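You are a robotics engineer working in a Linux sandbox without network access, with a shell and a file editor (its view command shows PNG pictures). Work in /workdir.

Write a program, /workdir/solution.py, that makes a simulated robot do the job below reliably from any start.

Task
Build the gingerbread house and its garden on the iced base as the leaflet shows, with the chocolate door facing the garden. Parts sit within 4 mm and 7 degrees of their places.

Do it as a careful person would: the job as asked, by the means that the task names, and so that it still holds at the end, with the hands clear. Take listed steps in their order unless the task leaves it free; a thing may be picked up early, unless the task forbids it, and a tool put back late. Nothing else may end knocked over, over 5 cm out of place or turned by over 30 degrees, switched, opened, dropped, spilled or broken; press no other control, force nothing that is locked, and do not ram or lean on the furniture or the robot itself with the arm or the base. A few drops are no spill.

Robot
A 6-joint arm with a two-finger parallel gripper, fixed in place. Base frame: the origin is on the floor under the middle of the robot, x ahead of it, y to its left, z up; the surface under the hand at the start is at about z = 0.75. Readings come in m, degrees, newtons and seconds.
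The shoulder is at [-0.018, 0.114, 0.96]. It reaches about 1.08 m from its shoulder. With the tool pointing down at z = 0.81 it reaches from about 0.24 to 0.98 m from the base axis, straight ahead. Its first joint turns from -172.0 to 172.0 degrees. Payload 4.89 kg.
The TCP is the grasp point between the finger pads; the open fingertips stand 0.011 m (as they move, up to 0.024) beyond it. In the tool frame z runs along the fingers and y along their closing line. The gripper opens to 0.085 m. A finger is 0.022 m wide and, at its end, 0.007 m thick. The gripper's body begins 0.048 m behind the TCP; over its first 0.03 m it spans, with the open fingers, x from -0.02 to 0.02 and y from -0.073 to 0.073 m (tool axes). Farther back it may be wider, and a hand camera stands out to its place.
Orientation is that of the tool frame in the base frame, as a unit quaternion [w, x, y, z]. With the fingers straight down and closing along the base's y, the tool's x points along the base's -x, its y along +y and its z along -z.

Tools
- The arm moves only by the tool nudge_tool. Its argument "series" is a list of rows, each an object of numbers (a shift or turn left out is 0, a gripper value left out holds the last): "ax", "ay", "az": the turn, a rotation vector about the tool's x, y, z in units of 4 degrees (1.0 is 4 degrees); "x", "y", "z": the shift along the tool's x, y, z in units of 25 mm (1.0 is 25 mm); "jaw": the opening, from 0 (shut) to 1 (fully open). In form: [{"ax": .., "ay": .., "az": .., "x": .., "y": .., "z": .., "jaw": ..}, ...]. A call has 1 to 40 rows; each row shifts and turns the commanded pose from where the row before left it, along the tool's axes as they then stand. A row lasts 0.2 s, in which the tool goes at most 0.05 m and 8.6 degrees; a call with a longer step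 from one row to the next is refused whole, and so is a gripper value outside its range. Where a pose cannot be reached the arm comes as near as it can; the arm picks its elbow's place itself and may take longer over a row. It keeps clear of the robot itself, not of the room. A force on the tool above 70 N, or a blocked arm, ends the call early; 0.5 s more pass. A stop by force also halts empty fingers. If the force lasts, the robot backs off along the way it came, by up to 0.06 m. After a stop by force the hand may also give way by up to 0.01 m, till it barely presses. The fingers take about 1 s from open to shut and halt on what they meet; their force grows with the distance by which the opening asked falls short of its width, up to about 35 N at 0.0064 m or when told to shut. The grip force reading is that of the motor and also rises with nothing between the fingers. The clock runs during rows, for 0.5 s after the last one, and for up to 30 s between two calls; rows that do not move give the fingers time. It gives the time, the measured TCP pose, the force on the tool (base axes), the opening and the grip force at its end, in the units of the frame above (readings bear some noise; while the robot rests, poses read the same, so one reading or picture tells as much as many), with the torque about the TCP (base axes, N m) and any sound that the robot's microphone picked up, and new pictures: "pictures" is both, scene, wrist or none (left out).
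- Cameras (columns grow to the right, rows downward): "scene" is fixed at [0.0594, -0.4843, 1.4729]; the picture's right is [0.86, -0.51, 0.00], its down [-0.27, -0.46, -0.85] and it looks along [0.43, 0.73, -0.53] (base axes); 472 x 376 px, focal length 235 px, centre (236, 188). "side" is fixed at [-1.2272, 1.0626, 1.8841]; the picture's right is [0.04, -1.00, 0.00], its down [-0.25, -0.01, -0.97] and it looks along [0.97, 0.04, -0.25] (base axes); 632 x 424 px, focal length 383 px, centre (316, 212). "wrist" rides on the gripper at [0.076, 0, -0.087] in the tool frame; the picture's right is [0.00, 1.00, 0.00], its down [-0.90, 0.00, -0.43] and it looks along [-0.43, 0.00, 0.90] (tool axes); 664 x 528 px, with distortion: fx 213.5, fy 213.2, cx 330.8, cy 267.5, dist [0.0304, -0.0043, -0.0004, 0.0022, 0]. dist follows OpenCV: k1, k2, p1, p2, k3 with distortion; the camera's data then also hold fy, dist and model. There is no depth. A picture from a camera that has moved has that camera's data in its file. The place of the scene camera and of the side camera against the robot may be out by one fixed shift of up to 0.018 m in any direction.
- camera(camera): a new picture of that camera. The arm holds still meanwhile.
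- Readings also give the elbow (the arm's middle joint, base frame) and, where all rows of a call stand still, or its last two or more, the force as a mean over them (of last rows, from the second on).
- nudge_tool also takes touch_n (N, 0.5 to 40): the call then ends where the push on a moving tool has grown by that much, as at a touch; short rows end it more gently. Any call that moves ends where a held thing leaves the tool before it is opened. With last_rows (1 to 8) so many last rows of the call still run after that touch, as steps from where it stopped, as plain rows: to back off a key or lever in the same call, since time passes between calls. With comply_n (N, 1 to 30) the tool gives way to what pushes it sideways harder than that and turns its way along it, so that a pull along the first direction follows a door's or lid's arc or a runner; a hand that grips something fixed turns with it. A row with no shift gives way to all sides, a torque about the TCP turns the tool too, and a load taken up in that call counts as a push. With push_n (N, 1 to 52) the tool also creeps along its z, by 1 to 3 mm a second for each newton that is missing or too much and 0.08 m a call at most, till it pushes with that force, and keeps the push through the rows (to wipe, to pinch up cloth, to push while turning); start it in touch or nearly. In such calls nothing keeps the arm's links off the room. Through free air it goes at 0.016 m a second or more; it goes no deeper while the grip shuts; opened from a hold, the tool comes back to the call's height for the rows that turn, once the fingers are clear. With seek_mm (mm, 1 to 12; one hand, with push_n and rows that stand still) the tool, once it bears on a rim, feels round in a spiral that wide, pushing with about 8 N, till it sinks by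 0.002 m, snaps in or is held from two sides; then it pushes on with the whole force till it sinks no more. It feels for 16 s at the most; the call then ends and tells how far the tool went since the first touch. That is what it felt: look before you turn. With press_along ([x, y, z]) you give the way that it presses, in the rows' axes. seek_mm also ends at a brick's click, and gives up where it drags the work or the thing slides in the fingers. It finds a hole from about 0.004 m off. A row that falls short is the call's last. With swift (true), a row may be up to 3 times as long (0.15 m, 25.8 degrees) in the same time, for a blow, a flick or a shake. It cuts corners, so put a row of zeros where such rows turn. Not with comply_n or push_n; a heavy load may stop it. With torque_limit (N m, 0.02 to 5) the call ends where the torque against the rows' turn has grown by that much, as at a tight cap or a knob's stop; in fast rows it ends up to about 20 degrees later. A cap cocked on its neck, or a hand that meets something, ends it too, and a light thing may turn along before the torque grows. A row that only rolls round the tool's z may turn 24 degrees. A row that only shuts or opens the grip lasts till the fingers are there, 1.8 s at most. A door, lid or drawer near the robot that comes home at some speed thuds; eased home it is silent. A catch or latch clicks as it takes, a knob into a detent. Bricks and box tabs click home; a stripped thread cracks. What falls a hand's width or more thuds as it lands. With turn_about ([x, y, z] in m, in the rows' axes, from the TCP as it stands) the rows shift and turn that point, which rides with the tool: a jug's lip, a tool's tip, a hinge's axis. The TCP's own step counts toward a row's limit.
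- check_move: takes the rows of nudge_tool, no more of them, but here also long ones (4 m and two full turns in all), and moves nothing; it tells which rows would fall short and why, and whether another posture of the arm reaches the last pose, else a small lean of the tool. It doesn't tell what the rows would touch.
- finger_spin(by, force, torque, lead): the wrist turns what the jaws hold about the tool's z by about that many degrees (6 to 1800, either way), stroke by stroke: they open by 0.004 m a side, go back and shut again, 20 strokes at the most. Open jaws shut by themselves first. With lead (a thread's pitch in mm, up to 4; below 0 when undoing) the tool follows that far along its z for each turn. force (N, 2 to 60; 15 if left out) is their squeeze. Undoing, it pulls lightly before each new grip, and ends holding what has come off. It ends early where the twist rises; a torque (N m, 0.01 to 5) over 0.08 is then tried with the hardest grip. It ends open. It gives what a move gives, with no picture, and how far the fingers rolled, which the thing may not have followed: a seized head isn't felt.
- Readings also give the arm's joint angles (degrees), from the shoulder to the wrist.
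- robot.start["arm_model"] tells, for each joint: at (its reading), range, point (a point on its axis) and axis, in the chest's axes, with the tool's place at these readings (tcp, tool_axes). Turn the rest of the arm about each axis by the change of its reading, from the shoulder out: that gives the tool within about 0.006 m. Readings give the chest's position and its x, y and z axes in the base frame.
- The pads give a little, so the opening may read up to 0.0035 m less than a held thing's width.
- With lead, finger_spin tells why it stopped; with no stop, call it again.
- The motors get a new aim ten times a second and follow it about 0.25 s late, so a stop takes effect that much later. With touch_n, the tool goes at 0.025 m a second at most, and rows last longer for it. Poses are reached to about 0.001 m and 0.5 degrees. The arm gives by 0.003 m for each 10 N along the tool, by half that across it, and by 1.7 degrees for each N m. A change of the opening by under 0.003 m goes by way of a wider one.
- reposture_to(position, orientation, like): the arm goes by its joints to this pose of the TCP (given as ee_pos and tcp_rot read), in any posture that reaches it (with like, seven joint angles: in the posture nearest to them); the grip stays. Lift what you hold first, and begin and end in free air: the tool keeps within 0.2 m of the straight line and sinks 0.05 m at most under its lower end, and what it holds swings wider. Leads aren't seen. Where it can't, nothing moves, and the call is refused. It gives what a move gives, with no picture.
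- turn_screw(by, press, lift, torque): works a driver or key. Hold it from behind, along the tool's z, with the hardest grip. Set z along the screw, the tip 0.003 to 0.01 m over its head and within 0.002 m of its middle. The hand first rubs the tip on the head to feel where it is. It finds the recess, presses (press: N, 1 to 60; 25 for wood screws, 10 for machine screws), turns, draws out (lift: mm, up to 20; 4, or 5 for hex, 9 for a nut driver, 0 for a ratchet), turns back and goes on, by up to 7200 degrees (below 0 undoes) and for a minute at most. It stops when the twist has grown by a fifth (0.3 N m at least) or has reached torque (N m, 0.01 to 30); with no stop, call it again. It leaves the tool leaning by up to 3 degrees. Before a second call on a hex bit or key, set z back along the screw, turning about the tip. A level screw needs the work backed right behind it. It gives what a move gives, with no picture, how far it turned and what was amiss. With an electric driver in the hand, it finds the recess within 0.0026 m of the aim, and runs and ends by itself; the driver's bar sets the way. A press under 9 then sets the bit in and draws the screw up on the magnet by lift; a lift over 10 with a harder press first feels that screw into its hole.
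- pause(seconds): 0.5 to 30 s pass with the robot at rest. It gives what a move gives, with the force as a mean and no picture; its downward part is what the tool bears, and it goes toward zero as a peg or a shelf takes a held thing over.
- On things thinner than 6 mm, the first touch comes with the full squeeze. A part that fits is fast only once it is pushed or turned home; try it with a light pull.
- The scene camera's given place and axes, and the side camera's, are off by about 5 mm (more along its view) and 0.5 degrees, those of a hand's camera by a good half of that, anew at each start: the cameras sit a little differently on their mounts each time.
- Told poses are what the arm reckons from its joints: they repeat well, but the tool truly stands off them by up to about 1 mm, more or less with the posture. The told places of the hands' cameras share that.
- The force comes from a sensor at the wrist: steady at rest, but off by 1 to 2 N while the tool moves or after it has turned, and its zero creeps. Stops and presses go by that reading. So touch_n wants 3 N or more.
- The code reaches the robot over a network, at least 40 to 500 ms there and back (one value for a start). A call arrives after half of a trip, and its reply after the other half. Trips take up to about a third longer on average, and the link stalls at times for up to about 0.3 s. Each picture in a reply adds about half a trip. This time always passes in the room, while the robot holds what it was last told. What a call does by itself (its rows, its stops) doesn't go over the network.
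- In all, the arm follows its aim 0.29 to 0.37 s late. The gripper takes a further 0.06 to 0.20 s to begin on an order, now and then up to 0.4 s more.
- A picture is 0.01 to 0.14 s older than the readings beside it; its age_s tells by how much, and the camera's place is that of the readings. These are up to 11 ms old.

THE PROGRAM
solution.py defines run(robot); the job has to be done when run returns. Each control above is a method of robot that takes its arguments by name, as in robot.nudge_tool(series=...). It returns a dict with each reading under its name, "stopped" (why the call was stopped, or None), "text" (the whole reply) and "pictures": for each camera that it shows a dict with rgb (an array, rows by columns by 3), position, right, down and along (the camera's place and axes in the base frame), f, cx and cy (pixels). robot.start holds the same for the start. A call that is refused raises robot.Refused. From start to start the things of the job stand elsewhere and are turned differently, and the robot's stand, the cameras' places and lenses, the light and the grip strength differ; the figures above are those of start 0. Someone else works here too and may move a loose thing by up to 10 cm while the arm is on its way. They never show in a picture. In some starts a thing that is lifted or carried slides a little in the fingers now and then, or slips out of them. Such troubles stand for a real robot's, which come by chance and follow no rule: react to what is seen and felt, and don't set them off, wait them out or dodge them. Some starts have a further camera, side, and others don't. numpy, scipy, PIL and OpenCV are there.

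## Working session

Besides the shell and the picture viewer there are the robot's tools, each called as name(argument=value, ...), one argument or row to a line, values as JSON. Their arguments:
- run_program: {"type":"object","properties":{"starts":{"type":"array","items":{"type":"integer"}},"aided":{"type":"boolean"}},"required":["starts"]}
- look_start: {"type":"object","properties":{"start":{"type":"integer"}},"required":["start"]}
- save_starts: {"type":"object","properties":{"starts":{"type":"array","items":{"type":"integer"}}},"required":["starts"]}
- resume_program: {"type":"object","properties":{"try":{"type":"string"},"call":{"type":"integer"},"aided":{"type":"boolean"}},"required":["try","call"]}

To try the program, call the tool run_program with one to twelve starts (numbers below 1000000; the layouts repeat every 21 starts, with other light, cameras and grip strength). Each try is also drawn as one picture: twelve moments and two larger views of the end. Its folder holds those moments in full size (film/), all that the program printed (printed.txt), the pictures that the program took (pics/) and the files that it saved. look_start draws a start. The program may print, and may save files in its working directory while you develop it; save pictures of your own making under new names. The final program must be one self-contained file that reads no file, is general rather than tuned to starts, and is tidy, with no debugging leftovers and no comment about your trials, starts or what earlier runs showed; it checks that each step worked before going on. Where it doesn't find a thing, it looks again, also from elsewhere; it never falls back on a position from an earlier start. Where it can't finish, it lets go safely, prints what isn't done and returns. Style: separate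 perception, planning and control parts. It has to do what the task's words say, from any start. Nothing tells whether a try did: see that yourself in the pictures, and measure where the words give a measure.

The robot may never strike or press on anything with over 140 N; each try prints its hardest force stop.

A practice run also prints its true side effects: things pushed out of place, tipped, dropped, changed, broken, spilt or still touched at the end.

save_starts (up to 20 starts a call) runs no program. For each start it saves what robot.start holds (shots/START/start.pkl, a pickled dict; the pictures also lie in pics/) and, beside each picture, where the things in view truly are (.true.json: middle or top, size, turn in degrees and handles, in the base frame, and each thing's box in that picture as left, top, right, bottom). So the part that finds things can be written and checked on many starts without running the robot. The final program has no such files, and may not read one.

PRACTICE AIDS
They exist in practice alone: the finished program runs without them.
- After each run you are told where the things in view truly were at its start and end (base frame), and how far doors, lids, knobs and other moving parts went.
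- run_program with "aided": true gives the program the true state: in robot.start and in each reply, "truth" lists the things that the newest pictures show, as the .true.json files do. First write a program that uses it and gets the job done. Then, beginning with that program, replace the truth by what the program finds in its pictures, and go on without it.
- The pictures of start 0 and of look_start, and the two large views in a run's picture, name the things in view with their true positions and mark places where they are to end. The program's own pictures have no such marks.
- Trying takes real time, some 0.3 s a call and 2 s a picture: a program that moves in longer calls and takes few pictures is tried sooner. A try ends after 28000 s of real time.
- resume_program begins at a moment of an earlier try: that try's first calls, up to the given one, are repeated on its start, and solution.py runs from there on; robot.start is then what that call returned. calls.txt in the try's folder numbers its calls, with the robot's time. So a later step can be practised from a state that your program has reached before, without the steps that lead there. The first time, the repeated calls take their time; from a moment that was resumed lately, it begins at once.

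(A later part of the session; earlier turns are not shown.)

```bash
cd /workdir; ls; wc -l src/*; cat dev/build.sh; cat src/10_geometry.py src/20_kit.py
```

```text
__pycache__
dev
pics
runs
shots
solution.py
src
start0
  239 src/10_geometry.py
  236 src/20_kit.py
  254 src/30_perception.py
  301 src/35_parts.py
  262 src/40_planning.py
   96 src/50_control.py
  318 src/60_job.py
   43 src/90_debug.py
 1749 total
#!/bin/bash
# build.sh            debug build;  build.sh final;  build.sh exp FILE (FILE redefines run)
cd /workdir/src
if [ "$1" = final ]; then cat [1-8]*.py | grep -v '^ *note(' > ../solution.py
elif [ "$1" = exp ]; then cat [1-8]*.py $2 9*.py > ../solution.py
else cat [1-9]*.py > ../solution.py; fi
python3 -m py_compile ../solution.py
"""Builds the gingerbread house and its garden on the iced base.

Parts: geometry, kit model, perception, planning, control, job.
Poses are 4x4 matrices, lengths are metres and angles degrees.  The kit frame has its origin in the
middle of the iced top, z up, and the garden on its -y side.
"""
from copy import copy
from dataclasses import dataclass, field, replace
from functools import cached_property, lru_cache
from itertools import pairwise, product

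import cv2
import numpy as np
from scipy.ndimage import binary_fill_holes, gaussian_filter1d, maximum_filter1d
from scipy.optimize import least_squares
from scipy.spatial.transform import Rotation

MM = 0.001


# ======================================================================================== geometry

def shift(x=0.0, y=0.0, z=0.0):
    T = np.eye(4)
    T[:3, 3] = x, y, z
    return T


def turn(x=0.0, y=0.0, z=0.0):
    """The pose that turns by this rotation vector."""
    T = np.eye(4)
    T[:3, :3] = cv2.Rodrigues(np.radians([x, y, z]))[0]
    return T


def step(v):
    """The pose for six numbers: a shift in millimetres and a rotation vector."""
    return shift(*np.multiply(v[:3], MM)) @ turn(*v[3:])


def steps(rows):
    """The poses for many such rows at once."""
    poses = np.tile(np.eye(4), (len(rows), 1, 1))
    poses[:, :3, :3] = Rotation.from_rotvec(rows[:, 3:], degrees=True).as_matrix()
    poses[:, :3, 3] = rows[:, :3] * MM
    return poses


def rotvec(T):
    return Rotation.from_matrix(T[:3, :3]).as_rotvec(degrees=True)


def inv(T):
    return np.linalg.inv(T)


def apply(T, points):
    """The points as one pose, or each of a stack of poses, places them."""
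    return np.asarray(points) @ T[..., :3, :3].swapaxes(-1, -2) + (T[:3, 3] if T.ndim == 2 else T[:, None, :3, 3])


def unit(v):
    return v / (np.linalg.norm(v, axis=-1, keepdims=True) + 1e-12)


def wrap(angle, around=0.0):
    return (angle - around + 180.0) % 360.0 - 180.0 + around


def bearing(v):
    return float(np.degrees(np.arctan2(v[1], v[0])))


def swing(a, b):
    """The shortest turn that takes direction a to direction b."""
    axis = np.cross(a, b) + [1e-9, 0, 0]
    return turn(*axis / np.linalg.norm(axis) * angle_between(a, b))


def angle_between(a, b):
    return float(np.degrees(np.arctan2(np.linalg.norm(np.cross(a, b)), np.dot(a, b))))


def apart(a, b):
    """How far two poses are from each other: distance and angle."""
    return np.linalg.norm(a[:3, 3] - b[:3, 3]), np.linalg.norm(rotvec(inv(a) @ b))


def cross2(a, b):
    return a[..., 0] * b[..., 1] - a[..., 1] * b[..., 0]


def grid(*axes):
    """Every combination of the values, one to a row."""
    return np.stack(np.meshgrid(*axes, indexing="ij"), -1).reshape(-1, len(axes))


def between(a, b, count):
    return a + (b - a) * np.arange(1, count + 1)[:, None] / (count + 1)


class Prism:
    """An outline (x, z) drawn out from y = near to y = far, all in millimetres, set at `frame`."""

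    def __init__(self, outline, near, far, frame=np.eye(4)):
        corners = np.array(outline, float) * MM
        if cross2(corners, np.roll(corners, -1, 0)).sum() < 0:
            corners = corners[::-1]
        self.corners, self.sides = corners, np.roll(corners, -1, 0) - corners
        self.near, self.far = near * MM, far * MM
        self.frame, self.into = frame, inv(frame)
        self.vertices = self.lift(corners, [self.near, self.far])

    def lift(self, flat, depths):
        return apply(self.frame, np.vstack([np.insert(flat, 1, y, axis=1) for y in depths]))

    def covers(self, q):
        """Whether the points (x, z) lie within the outline."""
        a, d = self.corners - q[:, None], self.sides
        straddles = (a[..., 1] > 0) != (a[..., 1] + d[:, 1] > 0)
        return (straddles & (cross2(a, d) * d[:, 1] > 0)).sum(1) % 2 == 1

    def blocks(self, points, eye):
        """Whether the prism lies between each point and the eye."""
        p = apply(self.into, points)
        d = apply(self.into, eye) - p
        t = (np.array([self.near, self.far]) - p[:, 1:2]) / (d[:, 1:2] + 1e-12)
        t0, t1 = np.maximum(t.min(1), 0), np.minimum(t.max(1), 1)
        start, way = (p + t0[:, None] * d)[:, ::2], ((t1 - t0)[:, None] * d)[:, None, ::2]
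        a = self.corners - start[:, None]
        det = cross2(way, self.sides) + 1e-18
        s, u = cross2(a, self.sides) / det, cross2(a, way) / det
        return (t1 > t0) & (((s > 0) & (s < 1) & (u >= 0) & (u < 1)).any(1) | self.covers(start))

    def skin(self, spacing=3 * MM):
        """Points all over the surface."""
        cover = lambda a, b: np.linspace(a, b, int(np.linalg.norm(b - a) / spacing) + 2)
        rim = np.vstack([cover(a, a + side) for a, side in zip(self.corners, self.sides)])
        face = grid(*map(cover, self.corners.min(0), self.corners.max(0)))
        return np.vstack([self.lift(rim, cover(self.near, self.far)),
                          self.lift(face[self.covers(face)], [self.near, self.far])])

    def patches(self, spacing):
        """Patches that cover the surface: their middles, and their normals times their areas."""
        spread = lambda a, b: np.linspace(a, b, 2 * int(np.linalg.norm(b - a) / spacing) + 3)[1::2]
        face = grid(*map(spread, self.corners.min(0), self.corners.max(0)))
        face, area = face[self.covers(face)], cross2(self.corners, self.sides).sum() / 2
        pieces = [(self.lift(face, [y]), [0, side * area, 0]) for y, side in ((self.near, -1), (self.far, 1))]
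        pieces += [(self.lift(spread(a, a + (x, z)), spread(self.near, self.far)), np.multiply([z, 0, -x], self.far - self.near))
                   for a, (x, z) in zip(self.corners, self.sides)]
        return np.array([(point, self.frame[:3, :3] @ normal / len(points)) for points, normal in pieces for point in points])

    @cached_property
    def edges(self):
        """Samples on the edges: points, directions, and the normals of the two faces that meet there."""
        n = len(self.corners)
        normals = np.insert(unit(self.sides[:, ::-1] * [1, -1]), 1, 0, axis=1) @ self.frame[:3, :3].T
        near, far, axis = self.vertices[:n], self.vertices[n:], self.frame[:3, 1]
        rows = []
        for i in range(n):
            for a, b, other, least in ((near[i], near[(i + 1) % n], -axis, 1), (far[i], far[(i + 1) % n], axis, 1),
                                       (near[i], far[i], normals[i - 1], 4)):
                count = max(least, int(np.linalg.norm(b - a) / (3 * MM)))
                rows += [(point, unit(b - a), normals[i], other) for point in between(a, b, count)]
        return np.array(rows).transpose(1, 0, 2)

    def contours(self, eye, grazing):
        """The edge samples that face the eye: points, directions, outward normals, and which are on the rim."""
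        points, along, first, second = self.edges
        a, b = ((unit(eye - points) * normal).sum(1) for normal in (first, second))
        rim = (a > 0) != (b > 0)
        keep = rim | ((np.minimum(a, b) > grazing) & ((first * second).sum(1) < 0.85))
        return points[keep], along[keep], unit(first + second)[keep], rim[keep]


class Ball:
    """A ball around the origin, with the methods of a prism."""

    def __init__(self, diameter):
        self.radius = diameter / 2 * MM
        self.vertices = self.skin(self.radius / 2)

    def blocks(self, points, eye):
        way = unit(eye - points)
        t = -(points * way).sum(1)
        return (t > 0) & (np.linalg.norm(points + t[:, None] * way, axis=1) < self.radius)

    def skin(self, spacing=3 * MM):
        count = int(4 * np.pi * (self.radius / spacing) ** 2)
        z, angle = np.linspace(-1, 1, count), np.arange(count) * np.pi * (3 - np.sqrt(5))
        return self.radius * np.c_[np.sqrt(1 - z * z) * np.cos(angle), np.sqrt(1 - z * z) * np.sin(angle), z]

    def contours(self, eye, grazing):
        sine, facing = self.radius / np.linalg.norm(eye), swing([0, 0, 1], unit(eye))
        out = apply(facing, np.insert(np.array(ring(0, 0, 2, 48)) * np.sqrt(1 - sine ** 2), 2, sine, axis=1))
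        return self.radius * out, unit(np.cross(eye, out)), out, np.ones(len(out), bool)


class Shape:
    """A rigid thing made of prisms and balls; the `rough` ones are too inexact to give contours."""

    def __init__(self, *exact, rough=()):
        self.exact, self.solids = exact, [*exact, *rough]

    @cached_property
    def skin(self):
        return np.vstack([solid.skin() for solid in self.solids])

    @cached_property
    def middle(self):
        return shift(*(self.skin.min(0) + self.skin.max(0)) / 2)

    @cached_property
    def size(self):
        return np.ptp(self.skin, axis=0).max()

    def contours(self, eye, grazing=0.2):
        return [np.concatenate(column) for column in zip(*(solid.contours(eye, grazing) for solid in self.exact))]


LYING = np.eye(4)[[0, 2, 1, 3]]      # frame of a prism with outline (x, y), drawn along z
SIDEWAYS = np.eye(4)[[1, 0, 2, 3]]   # frame of a prism with outline (y, z), drawn along x


def mirrored(half):
    return list(half) + [(-x, z) for x, z in reversed(half) if x]


def oblong(x, y, width, length):
    return [(x + i * width / 2, y + j * length / 2) for i, j in ((-1, -1), (1, -1), (1, 1), (-1, 1))]


def ring(x, y, diameter, count=24):
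    angles = np.arange(count) * 2 * np.pi / count
    return [(x + diameter / 2 * np.cos(a), y + diameter / 2 * np.sin(a)) for a in angles]


def block(x, y, width, length, bottom, top):
    return Prism(oblong(x, y, width, length), bottom, top, LYING)


# ======================================================================================== the hand

FULL_OPENING = 0.085
CAMERA_BODY = Shape(Prism([(37, -145), (37, -120), (62, -92), (91, -78), (106, -112)], -18, 18))
WRIST_JOINT, WRIST_LENGTH = Ball(130).skin(8 * MM), 0.242
DOWN = turn(y=180)


def hand(x, y, z, heading, lean=0.0):
    """A tool pose.  The camera looks toward `heading`; `lean` swings the fingers that way."""
    return shift(x, y, z) @ turn(z=heading) @ turn(y=-lean) @ DOWN


def heading_of(tool):
    return bearing(-(inv(swing([0, 0, -1], tool[:3, 2])) @ tool)[:3, 0])


def withdrawn(tool, distance):
    """The tool pose from which the fingers come to a grip, and to which they leave it."""
    return shift(z=distance) @ tool if abs(tool[2, 1]) < 0.1 else tool @ shift(z=-distance)


def fingertip(opening):
    """How far the fingertips stand beyond the TCP."""
    return np.sqrt(0.0575 ** 2 - (opening / 2 - 0.0057) ** 2) - 0.033


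@lru_cache(None)
def gripper(opening):
    """The gripper's shape in the tool frame."""
    h, t = opening / 2 / MM, fingertip(opening) / MM
    knuckle = np.interp(opening, [0, 0.04, 0.085], [55, 61, 62]), np.interp(opening, [0, 0.085], [-63, -87])
    finger = [(h, t), (h + 8, t), (h + 14, t - 22), (h + 15, t - 37), (h, t - 37)]
    joint = [(h, t - 37), (h + 20, t - 37), (h + 32, t - 47), (knuckle[0] + 7, knuckle[1] + 3),
             (knuckle[0] + 5, knuckle[1] - 7), (20, -90), (7, -78), (h, t - 50)]
    link = [(h + 1, t - 40), (h + 14, t - 40), (20, -78), (7, -78)]
    prisms = [Prism(ring(0, 0, 78, 12), -190, -66, LYING), block(0, 0, 38, 36, -66, -50),
              block(-48, 0, 21, 44, -135, -85)]
    for side in (-1, 1):
        for outline, half in ((finger, 11), (joint, 14), (link, 19.5)):
            prisms.append(Prism([(side * y, z) for y, z in outline], -half, half, SIDEWAYS))
    return Shape(*prisms)


@dataclass(frozen=True)
class Pinch:
    """How the fingers close on a part.  Lengths are in millimetres."""
    width: float         # of the part there
    asked: float         # the opening to ask for; less could crush the part
    snug: float          # the widest opening at which it is held well
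    firm: float = 0.0    # the least grip force, in newtons, with which it is

    def opening(self, play):
        return round(min((self.width + play) * MM, FULL_OPENING), 4)


@dataclass(eq=False)
class Grip:
    """A way to hold a part."""
    tool: np.ndarray     # in the part's frame
    pinch: Pinch
    cost: float
    final: bool          # whether the part can be set into its place with it


def grip_at(frame, pinch, heading, lean=0, aside=0, depth=0, cost=0.0, final=False):
    """The grip from the frame's +z side whose fingertips end `depth` millimetres past its origin."""
    reach = shift(aside * MM, 0, depth * MM - fingertip(pinch.width * MM))
    return Grip(frame @ hand(0, 0, 0, heading, lean) @ reach, pinch, cost, final)


# ======================================================================================= kit model

BASE_HEIGHT = 0.776                      # of the iced top over the floor, roughly
BOARD, TABLE = -18 * MM, -26 * MM        # in the kit frame
ROOM_WALL = 0.44                         # its x in the kit frame
PITCH = 38.0                             # of the roof
BALL_RADIUS, STICK = 12 * MM, 50 * MM    # of a cake pop; the stick is counted from the ball's middle

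BASE = Shape(block(0, 0, 240, 250, -18, 0))
BASE_SLOTS = [oblong(side * x, y, width, length) for side in (-1, 1)
              for x, y, width, length in ((43, 40, 9.1, 126.6), (86, -50, 21.6, 9.1), (62, -103, 61.6, 9.1))]
BASE_HOLES = [ring(side * 36, -58, 6.8, 8) for side in (-1, 1)]
BASE_PATH = [ring(0, -28 - 24 * k, 15.9, 16) for k in range(4)]
RACKS = -180, -225, -275, -325, 180, 225, 275, 320
SOCKETS = np.array([(220, -50, -16), (280, -50, -16), (-36, -58, -12), (36, -58, -12)]) * MM
FIXTURES = Shape(block(250, -50, 100, 28, -18, -4),
                 *[block(x, y, 8, 6, -18, -4) for x in (205, 295) for y in (-139, -121)],
                 *[block(x + side * 7, 55, 5, 50, -18, -7) for x in RACKS for side in (-1, 1)])
LEAFLET = Shape(Prism([(158, -26), (250, 245), (420, 245), (420, -26)], -300, 300, SIDEWAYS))

UPRIGHT, POP_LYING = np.eye(4), turn(y=-79.6)
FLAT, ON_END = [turn(x=90), turn(x=-90)], [turn(y=90), turn(y=-90)]


@dataclass(eq=False)
class Kind:
    """A kind of part.  Lengths are in millimetres."""
    name: str
    shape: Shape
    tint: tuple          # its shares of red and green under white light
    grips: list
    stances: list        # how it can rest on a level surface
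    lead_in: float       # the way that it goes into its place
    foot: tuple          # a point that has to meet its place exactly, and so has its mirror image
    stray: tuple = (4, 2, 0.5, 0.3, 0.3, 1.5)    # how it may be off where it stands: shifts and turns in its own axes
    slide: tuple = (4, 0.05, 4, 0.05, 5, 0.05)   # how it may move in the fingers, in the tool's axes

    @property
    def feet(self):
        return np.multiply(self.foot, [[1, 1, 1], [-1, -1, 1]]) * MM


def on_slope(down, up):
    """The point of a gable that is `down` its slope from the apex and `up` off that slope."""
    c, s = np.cos(np.radians(PITCH)), np.sin(np.radians(PITCH))
    return down * c + up * s, 101 - down * s + up * c


def plate(name, half_outline, tint, faces, tips, edges, stances=(), **more):
    """A flat biscuit.  It is set into its place by its faces, with the fingertips at one of the heights `tips`, the
    lower the better.  Fallen over, it is taken by its `edges`, each given as a point (x, z), the closing line's angle to z there, and the pinch."""
    shape = Shape(Prism(mirrored(half_outline), -4, 4))
    grips = [grip_at(shift(z=tip * MM), faces, heading, cost=(tip - tips[0]) / 2.5, final=True)
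             for tip, heading in grid(tips, (0, 180))]
    for way, depth, heading in grid(np.arange(0, 360, 22.5), (30, 20), (0, 180)):
        frame = shape.middle @ turn(y=way)
        points = apply(inv(frame), shape.skin)
        rim = points[np.abs(points[:, 0]) < 11 * MM, 2].max() / MM
        grips.append(grip_at(frame, faces, heading, depth=depth - rim, cost=7 - depth / 5))
    for rank, ((x, z), way, pinch) in enumerate(edges):
        for face, side, lean, bite, heading in grid((0, 180), (1, -1)[:1 + bool(x)], (-48, -38, 0, 38, 48), (6.3, 4.8, 3.3), (0, 180)):
            if bite > 4 or not lean:
                frame = turn(z=face) @ shift(side * x * MM, 0, z * MM) @ turn(y=side * way) @ turn(x=90) @ shift(z=(4 - bite) * MM)
                grips.append(grip_at(frame, pinch, heading, lean, -11 * np.sign(lean), cost=1 + rank + 4 * (6.3 - bite)))
    return Kind(name, shape, tint, grips, [UPRIGHT, *stances, *FLAT], **more)


def pop_grips(pinch):
    """Grips on the ball.  A lying pop has to be taken aslant from behind, so that it can be stood up."""
    lying = inv(POP_LYING)
    return [*[grip_at(lying, pinch, 180 + off, lean, 4, 7.5, abs(off) / 14 + abs(lean + 42) / 10, True)
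              for off, lean in grid((-24, -12, 0, 12, 24), (-36, -44, -52))],
            *[grip_at(lying, pinch, heading + off, 0, aside, 9, abs(off) / 12 + abs(aside) / 2)
              for heading, off, aside in grid((0, 180), range(-45, 46, 15), (-6, 0, 6))],
            *[grip_at(UPRIGHT, pinch, heading, 0, 0, 9, final=True) for heading in range(0, 360, 30)]]


GINGER = 0.51, 0.305
STURDY, FRAIL = Pinch(8, 4.5, 8.3, 4), Pinch(8, 7.3, 8.3, 1.6)
WALL = plate("wall", [(61, 0), (62.5, 1.5), (62.5, 73), (49.8, 73), (47.7, 70.5), (47.7, 38), (38.3, 38), (38.3, 70.5), (36.6, 73)],
             GINGER, STURDY, (33, 40, 46, 50, 55), [((x, 36.5), 0, Pinch(73, 66.5, 73, 2.5)) for x in (24, 0, 56)], ON_END,
             lead_in=12, foot=(61, 0, 0))
GABLE = plate("gable", [(36, 0), (38.3, 3), (38.3, 28), (47.7, 28), (47.7, 3), (50, 0), (62.5, 0), (62.5, 52.2),
                        on_slope(53.6, 0), on_slope(53.6, 8), on_slope(52.3, 11.7), on_slope(42.5, 11.7), on_slope(40.4, 8),
                        on_slope(40.4, 0), (0, 101)],
              GINGER, STURDY, (59, 67, 75), [(on_slope(47, 7.5), 90 + PITCH, Pinch(13.3, 9.5, 13.6, 5))], lead_in=62, foot=(43, 0, 0))
TREE = plate("tree", [(10, 0), (10, 18), (26, 18), (13, 39.5), (20, 39.5), (8, 60), (14, 60), (0, 83)],
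             (0.25, 0.475), FRAIL, (55,),
             [((0, z), 90, Pinch(width, width - 3, width, 1.6)) for z, width in ((39.5, 40), (60, 28), (18, 52))],
             lead_in=12, foot=(10, 0, 0))
FENCE = plate("fence", [(28.5, 0), (30, 1.5), (30, 38.5), (24, 45), (18, 38.5), (18, 28), (14, 28), (14, 38.5), (8, 45),
                        (2, 38.5), (2, 28)],
              (0.445, 0.355), FRAIL, (17, 25),
              [((0, 27), 90, Pinch(60, 56.5, 60, 1.6)), ((0, 14), 90, Pinch(60, 56.5, 60, 1.6)),
               *[((x, 22.5), 0, Pinch(45, 42, 45, 1.6)) for x in (0, 16)]], lead_in=12, foot=(29, 0, 0))
PLATES = WALL, GABLE, TREE, FENCE
ROOF = Kind("roof panel", Shape(block(0, 0, 92, 136, 0, 8), rough=[Prism(ring(0, 0, 22, 12), 8, 28, LYING)]), GINGER,
            [grip_at(shift(z=11 * MM), Pinch(22, 19, 22.6, 3), heading, final=heading % 180 == 90)
             for heading in range(0, 360, 45)],
            [UPRIGHT], lead_in=11, foot=(0, 43, 0), stray=(4, 4, 0.7, 0.3, 0.3, 3), slide=(3, 0.5, 3, 2, 5, 5))
CANDY = Kind("candy stick", Shape(Prism(ring(0, 0, 12), -65, 65)), (0.6, 0.19),
             [grip_at(shift(y=along * MM), Pinch(12, 10.1, 12.3, 1.5), heading, depth=2.5, cost=abs(along) / 8,
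                      final=abs(along) <= 30) for along, heading in grid((0, -15, 15, -30, 30, -55, 55), (90, 270))],
             [UPRIGHT], lead_in=4, foot=(0, 20, -6), stray=(4, 4, 0.7, 0.3, 0.01, 3), slide=(6, 0.2, 3, 0.01, 5, 0.5))
POP = Kind("cake pop", Shape(Ball(24), Prism(ring(0, 0, 6, 16), -50, -11, LYING)), (0.42, 0.26),
           pop_grips(Pinch(23.2, 21.8, 22.4)), [POP_LYING], lead_in=12, foot=(0, 0, -50),
           stray=(1.5, 1.5, 0.6, 2, 2, 0.01), slide=(4, 0.3, 4, 0.01, 0.01, 0.01))
BALL = replace(POP, shape=Shape(POP.shape.solids[0]))


def stands(pose):
    return angle_between(pose[:3, 2], [0, 0, 1]) < 3


def settled(kind, pose):
    """A pose as seen, evened out by what is known of how such a part rests."""
    if kind is POP:
        socket = min(SOCKETS, key=lambda socket: np.linalg.norm(pose[:3, 3] - socket))
        if np.linalg.norm(pose[:3, 3] - socket - [0, 0, STICK]) < 10 * MM:
            return shift(*socket) @ swing([0, 0, 1], pose[:3, 3] - socket) @ shift(z=STICK)
        pose = pose @ turn(z=bearing(pose[2]))
    if kind is CANDY:
        pose = pose @ turn(y=bearing(pose[2, [2, 0]]))
    middle = shift(*(pose @ kind.shape.middle)[:3, 3])
    for stance in kind.stances:
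        up = pose[:3, :3] @ stance[2, :3]
        even = middle @ swing(up, [0, 0, 1]) @ inv(middle) @ pose
        gap = min(apply(even, kind.shape.skin)[:, 2].min() - np.array([TABLE, BOARD, 0]), key=abs)
        if angle_between(up, [0, 0, 1]) < 4 and abs(gap) < 1.5 * MM:
            return shift(z=-gap) @ even
    return pose


@dataclass(eq=False)
class Part:
    """A part, where it is thought to be, and the poses on the base in which it would sit right."""
    kind: Kind
    pose: np.ndarray
    seats: list
    missing: bool = False        # then its pose only tells where to look first
    seated: bool = False
    tries: int = 0               # to get it into its place
    failed: list = field(default_factory=list)   # the grips that did not hold it


def leaflet():
    """The parts in the order of building.  Their first poses only tell where to look for them."""
    def at(x, y, z, yaw=0):
        return shift(x * MM, y * MM, z * MM) @ turn(z=yaw)

    def spun(seat, count=2):
        return [seat @ turn(z=360 * k / count) for k in range(count)]

    racks, sides = iter(at(x, 55, -18, 90) for x in RACKS), (1, -1)
    eave, height = on_slope(47, 0)
    return [*[Part(WALL, next(racks), spun(at(43 * side, 40, -12, 90))) for side in sides],
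            Part(GABLE, next(racks), [at(0, -3, 0)]), Part(GABLE, next(racks), spun(at(0, 83, 0))),
            *[Part(ROOF, at(x, -110, -18), spun(at(eave * side, 40, height) @ turn(y=PITCH * side)))
              for x, side in zip((-195, -320), sides)],
            Part(CANDY, at(250, -130, -6, 90), spun(at(0, 40, 109.5))),
            *[Part(TREE, next(racks), spun(at(-86 * side, -50, -12))) for side in sides],
            *[Part(POP, at(200, -100, 0), spun(at(-36 * side, -58, 38), 24), missing=True) for side in sides],
            *[Part(FENCE, next(racks), spun(at(-62 * side, -103, -12))) for side in sides]]
```

```bash
cd /workdir; cat src/30_perception.py
```

```text
# ====================================================================================== perception

CAMERA_MOUNT = shift(0.076, 0, -0.087) @ turn(y=-25.5) @ turn(z=90)


@dataclass
class Rig:
    """What is calibrated: the kit frame in the robot's frame, the camera on the tool, and its white balance."""
    kit: np.ndarray = field(default_factory=lambda: shift(z=BASE_HEIGHT))
    mount: np.ndarray = field(default_factory=CAMERA_MOUNT.copy)
    gain: np.ndarray = field(default_factory=lambda: np.ones(3))


def reading_pose(reply):
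    """The tool's pose in the robot's frame; the wrist camera's axes, where given, are the finer reading."""
    T = shift(*reply["ee_pos"])
    picture = (reply.get("pictures") or {}).get("wrist")
    if picture:
        axes = np.array([picture[k] for k in ("right", "down", "along")]).T
        T[:3, :3] = Rotation.from_matrix(axes).as_matrix() @ CAMERA_MOUNT[:3, :3].T
    else:
        T[:3, :3] = Rotation.from_quat(np.roll(reply["tcp_rot"], -1)).as_matrix()
    return T


class Shot:
    """A wrist picture.  `told` is the tool's pose by the arm's reckoning, `tool` the best estimate of it."""

    def __init__(self, reply, rig):
        picture = reply["pictures"]["wrist"]
        self.rgb = (np.asarray(picture["rgb"]) * rig.gain).astype(np.float32)
        self.focal = np.array([picture["f"], picture.get("fy", picture["f"])])
        self.centre = np.array([picture["cx"], picture["cy"]])
        self.distortion = np.asarray(picture.get("dist", np.zeros(5)), float)
        self.tool = self.told = inv(rig.kit) @ reading_pose(reply)
        self.mount, self.gripper = rig.mount, gripper(round(reply["width"], 4))

    @property
    def camera(self):
        return self.tool @ self.mount

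    @property
    def eye(self):
        return self.camera[:3, 3]

    def past_fingers(self):
        """The same shot, taken as if the gripper hid nothing."""
        bare = copy(self)
        bare.gripper = Shape()
        return bare

    def project(self, points, camera=None):
        q = apply(inv(self.camera if camera is None else camera), points)
        depth = np.maximum(q[..., 2], 0.3 * np.abs(q[..., :2]).max(-1) + 1e-6)
        x, y = q[..., 0] / depth, q[..., 1] / depth
        k1, k2, p1, p2, k3 = self.distortion
        r = np.minimum(x * x + y * y, 4.5)
        gain = 1 + r * (k1 + r * (k2 + r * k3))
        return np.stack([x * gain + 2 * p1 * x * y + p2 * (r + 2 * x * x),
                         y * gain + 2 * p2 * x * y + p1 * (r + 2 * y * y)], -1) * self.focal + self.centre

    def rays(self, pixels):
        """Unit directions of view through the pixels."""
        flat = (np.reshape(pixels, (-1, 1, 2)) - self.centre) / self.focal
        flat = cv2.undistortPoints(flat, np.eye(3), self.distortion)[:, 0]
        return unit(np.c_[flat, np.ones(len(flat))]) @ self.camera[:3, :3].T

    def sample(self, pixels, image=None, smooth=cv2.INTER_LINEAR):
        spots = np.asarray(pixels, np.float32)
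        values = cv2.remap(self.rgb if image is None else image, spots.reshape(-1, spots.shape[-2], 2), None, smooth,
                           borderMode=cv2.BORDER_REPLICATE)
        return values.reshape(spots.shape[:-1] + values.shape[2:])

    def framed(self, pixels, margin=5):
        return ((pixels > margin) & (pixels < np.array(self.rgb.shape[1::-1]) - 1 - margin)).all(-1)

    def ground(self, pixels, level):
        """Where the rays through the pixels meet a level plane; far away if they don't."""
        rays = self.rays(pixels)
        return self.eye + rays * (level - self.eye[2]) / np.minimum(rays[:, 2:], -0.01)

    def mask(self, things=(), margin=3):
        """The pixels that the gripper and the things, given as (shape, pose), may cover."""
        mask = np.zeros(self.rgb.shape[:2], np.uint8)
        for shape, at in [(self.gripper, self.tool), *things]:
            for solid in shape.solids:
                pixels = self.project(apply(at, solid.vertices))
                if self.framed(pixels, -100).any():
                    cv2.fillConvexPoly(mask, cv2.convexHull(np.round(pixels).astype(np.int32)), 1)
        return cv2.dilate(mask, np.ones((2 * margin + 1,) * 2, np.uint8))

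    def sees(self, points, things=()):
        """Which points show in the picture, past the gripper and the things."""
        seen = self.framed(self.project(points))
        for shape, at in [(self.gripper, self.tool), *things]:
            local, eye = apply(inv(at), points), apply(inv(at), self.eye)
            for solid in shape.solids:
                if seen.any():
                    seen[seen] = ~solid.blocks(local[seen], eye)
        return seen

    def normals(self, points, along):
        """Pixels of edge samples, and unit normals of the edges in the picture."""
        pixels = self.project(points)
        tangent = unit(self.project(points + along * 0.1 * MM) - pixels)
        return pixels, tangent[..., ::-1] * [-1, 1]

    def find_edges(self, pixels, normals, reach, rising=False):
        """Where the clearest edge lies along each normal, and how strong it is."""
        steps = np.arange(-reach - 2, reach + 2.01, 0.25)
        line = pixels[:, None] + normals[:, None] * steps[:, None]
        tangent = (normals[:, ::-1] * [1, -1])[:, None]
        profile = np.mean([self.sample(line + k * tangent, smooth=cv2.INTER_CUBIC) for k in (-1, 0, 1)], 0)
        slope = 4 * gaussian_filter1d(profile, 2, axis=1, order=1)
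        strength = slope.mean(2) if rising else np.sqrt((slope ** 2).mean(2))
        peaks = (strength[:, 1:-1] >= strength[:, :-2]) & (strength[:, 1:-1] > strength[:, 2:])
        merit = peaks * strength[:, 1:-1] * (np.abs(steps[1:-1]) <= reach) / (1 + (steps[1:-1] / reach) ** 2)
        rows, i = np.arange(len(pixels)), merit.argmax(1) + 1
        a, b, c = (strength[rows, i + k] for k in (-1, 0, 1))
        offset = steps[i] + 0.25 * np.clip((a - c) / (2 * (a - 2 * b + c) - 1e-9), -1, 1)
        return pixels + normals * offset[:, None], np.where(merit.max(1) > 0, b, 0)

    def top_view(self, level, things=()):
        """The picture laid out on a level plane: the cells' places, their colours, and which are in plain view."""
        axis = np.arange(-0.55, 0.55, CELL)
        x, y = np.meshgrid(axis + self.tool[0, 3], axis + self.tool[1, 3])
        places = np.dstack([x, y, np.full_like(x, level)])
        pixels = self.project(places)
        seen = self.framed(pixels) & (self.sample(pixels, self.mask(things), cv2.INTER_NEAREST) == 0)
        return places, self.sample(pixels), seen


CELL = 2.5 * MM      # of top views


def match_pattern(places, evidence, outlines, half):
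    """The level pose at which the outlines best match the evidence of a top view, and the match (0 to 1)."""
    noise = np.random.default_rng(0).normal(0, 0.01, evidence.shape)
    evidence = (cv2.GaussianBlur(evidence, (0, 0), 1.5) + noise).astype(np.float32)
    best = None, 0.0
    for yaw in range(0, 360, 3):
        pattern = np.zeros((2 * half + 1,) * 2, np.float32)
        for outline in outlines:
            corners = np.array(outline) * MM @ turn(z=yaw)[:2, :2].T / CELL + half
            cv2.fillPoly(pattern, [np.round(corners * 16).astype(np.int32)], 1.0, shift=4)
        match = cv2.matchTemplate(evidence, cv2.GaussianBlur(pattern, (0, 0), 1.5), cv2.TM_CCOEFF_NORMED)
        _, score, _, (column, row) = cv2.minMaxLoc(match)
        if score > best[1]:
            best = shift(*places[row + half, column + half]) @ turn(z=yaw), score
    return best


def hunt(merits, slack, count=1200):
    """The six numbers, each within about its slack, for the move that scores best; by random tries that close in.

    merits(moves, reach) rates moves, the best so far first, by what lies `reach` pixels to either side of edges."""
    random, elite = np.random.default_rng(0), np.zeros((1, 6))
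    for scatter, reach in ((1.0, 3.0), (0.4, 2.0), (0.15, 1.5), (0.06, 1.0)):
        tries = np.vstack([elite, random.choice(elite, count) + random.normal(0, scatter, (count, 6)) * slack])
        elite = tries[np.argsort(0.5 * ((tries / slack) ** 2).sum(1) - merits(steps(tries), reach))[:30]]
    return elite[0]


def solve(misfit, start, spread, softness):
    """Robust least squares on pixel misfits, with each unknown held toward zero by its spread."""
    def residuals(v):
        r = misfit(v)
        return np.r_[np.sign(r) * softness * np.sqrt(np.log1p((r / softness) ** 2)), v / spread]

    return least_squares(residuals, start, x_scale=spread, max_nfev=25).x


# ------------------------------------------------------------------------------------ the iced base

def base_edges():
    """Samples on the edges of the iced top: points, directions, and normals toward the icing."""
    rows = []
    rims = [(o, 0, 1) for o in BASE_SLOTS + BASE_HOLES] + [(o, 0.8, 1) for o in BASE_PATH]
    for outline, height, sign in rims + [(oblong(0, 0, 240.2, 250.2), 0, -1)]:
        corners = np.c_[outline, np.full(len(outline), height)] * MM
        for a, b in zip(corners, np.roll(corners, -1, 0)):
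            count, along = max(1, int(np.linalg.norm(b - a) / (4 * MM))), unit(b - a)
            rows += [(point, along, sign * np.cross(along, [0, 0, 1])) for point in between(a, b, count)]
    return np.array(rows).transpose(1, 0, 2)


BASE_EDGES = base_edges()


def match_base(shot, base, reach, things=()):
    """Edge points of the iced top, the pixels where they were found, their normals, and the share of the
    visible ones that were found."""
    points, along, toward_icing = BASE_EDGES
    on_rim = np.abs(points).max(1) > 0.12
    side_shows = ((apply(inv(base), shot.eye) - points) * toward_icing).sum(1) < 0
    seen = shot.sees(apply(base, points), things) & ~(on_rim & side_shows)
    if seen.sum() < 10:
        return points[:0], np.zeros((0, 2)), np.zeros((0, 2)), 0.0
    placed = apply(base, points[seen])
    pixels, normals = shot.normals(placed, along[seen] @ base[:3, :3].T)
    icing = shot.project(placed + toward_icing[seen] @ base[:3, :3].T * 0.1 * MM) - pixels
    normals *= np.sign((icing * normals).sum(1))[:, None]
    found, strength = shot.find_edges(pixels, normals, reach, rising=True)
    good = strength > 4
    return points[seen][good], found[good], normals[good], good.mean()


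def spot_base(shot):
    """A rough pose of the iced base from its pattern of slots, and how well that matched (0 to 1)."""
    places, colours, seen = shot.top_view(0.0)
    grey = colours.min(2)
    around = cv2.morphologyEx(grey, cv2.MORPH_CLOSE, np.ones((9, 9), np.uint8))
    dark = np.clip((around - grey) / (around + 20), 0, 0.4) * seen
    on_white = np.clip(around / np.percentile(around[seen], 98), 0, 1) ** 2
    return match_pattern(places, dark * on_white, BASE_SLOTS + BASE_HOLES + BASE_PATH, 55)


def register(shot, base, reaches=(4, 2, 1.5), slack=1.5, twist=0.15, things=()):
    """The base's pose as this shot shows it near the given one, and the number of edge points that bear it out."""
    v = np.zeros(6)
    for reach in reaches:
        points, found, normals, _ = match_base(shot, base @ step(v), reach, things)
        if len(points) < 30:
            return base, 0
        misfit = lambda v: ((shot.project(apply(base @ step(v), points)) - found) * normals).sum(1)
        v = solve(misfit, v, np.array([slack] * 3 + [min(twist, 0.3)] * 2 + [twist]), reach / 4)
    return base @ step(v), int((np.abs(misfit(v)) < 0.7).sum())


def calibrate(shots, rig):
    """A better rig from several shots of the base, and the share of the base's edges that bear it out."""
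    def unpack(v):
        cameras = [shot.tool @ step(v[10 + 6 * i:16 + 6 * i]) @ CAMERA_MOUNT @ step(v[4:10])
                   for i, shot in enumerate(shots)]
        return step([*v[:3], 0, 0, v[3]]), cameras

    def misfit(v):
        base, cameras = unpack(v)
        return np.concatenate([((shot.project(apply(base, points), camera) - found) * normals).sum(1)
                               for shot, camera, (points, found, normals, _) in zip(shots, cameras, matches)])

    own = [register(shot, np.eye(4), (10, 6, 3, 2), 20, 3)[0] for shot in shots]
    matches = [match_base(shot, base, 2) for shot, base in zip(shots, own)]
    if min(len(match[0]) for match in matches) < 30:
        return rig, 0.0
    spread = np.array([50, 50, 20, 10] + [6] * 3 + [0.6] * 3 + ([0.3] * 3 + [0.05] * 3) * len(shots))
    v = solve(misfit, solve(misfit, 0 * spread, spread, 5.0), spread, 0.5)
    share = (np.abs(misfit(v)) < 0.7).mean() * np.mean([match[3] for match in matches])
    spots = grid(np.arange(-100, 101, 20), np.arange(-80, 121, 20), [0]) * MM
    icing = [shot.sample(shot.project(p[shot.sees(p)])) for shot, p in zip(shots, (apply(b, spots) for b in own))]
    gain = rig.gain * 170 / np.median(np.vstack(icing), 0)
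    return Rig(rig.kit @ unpack(v)[0], CAMERA_MOUNT @ step(v[4:10]), gain), share
```

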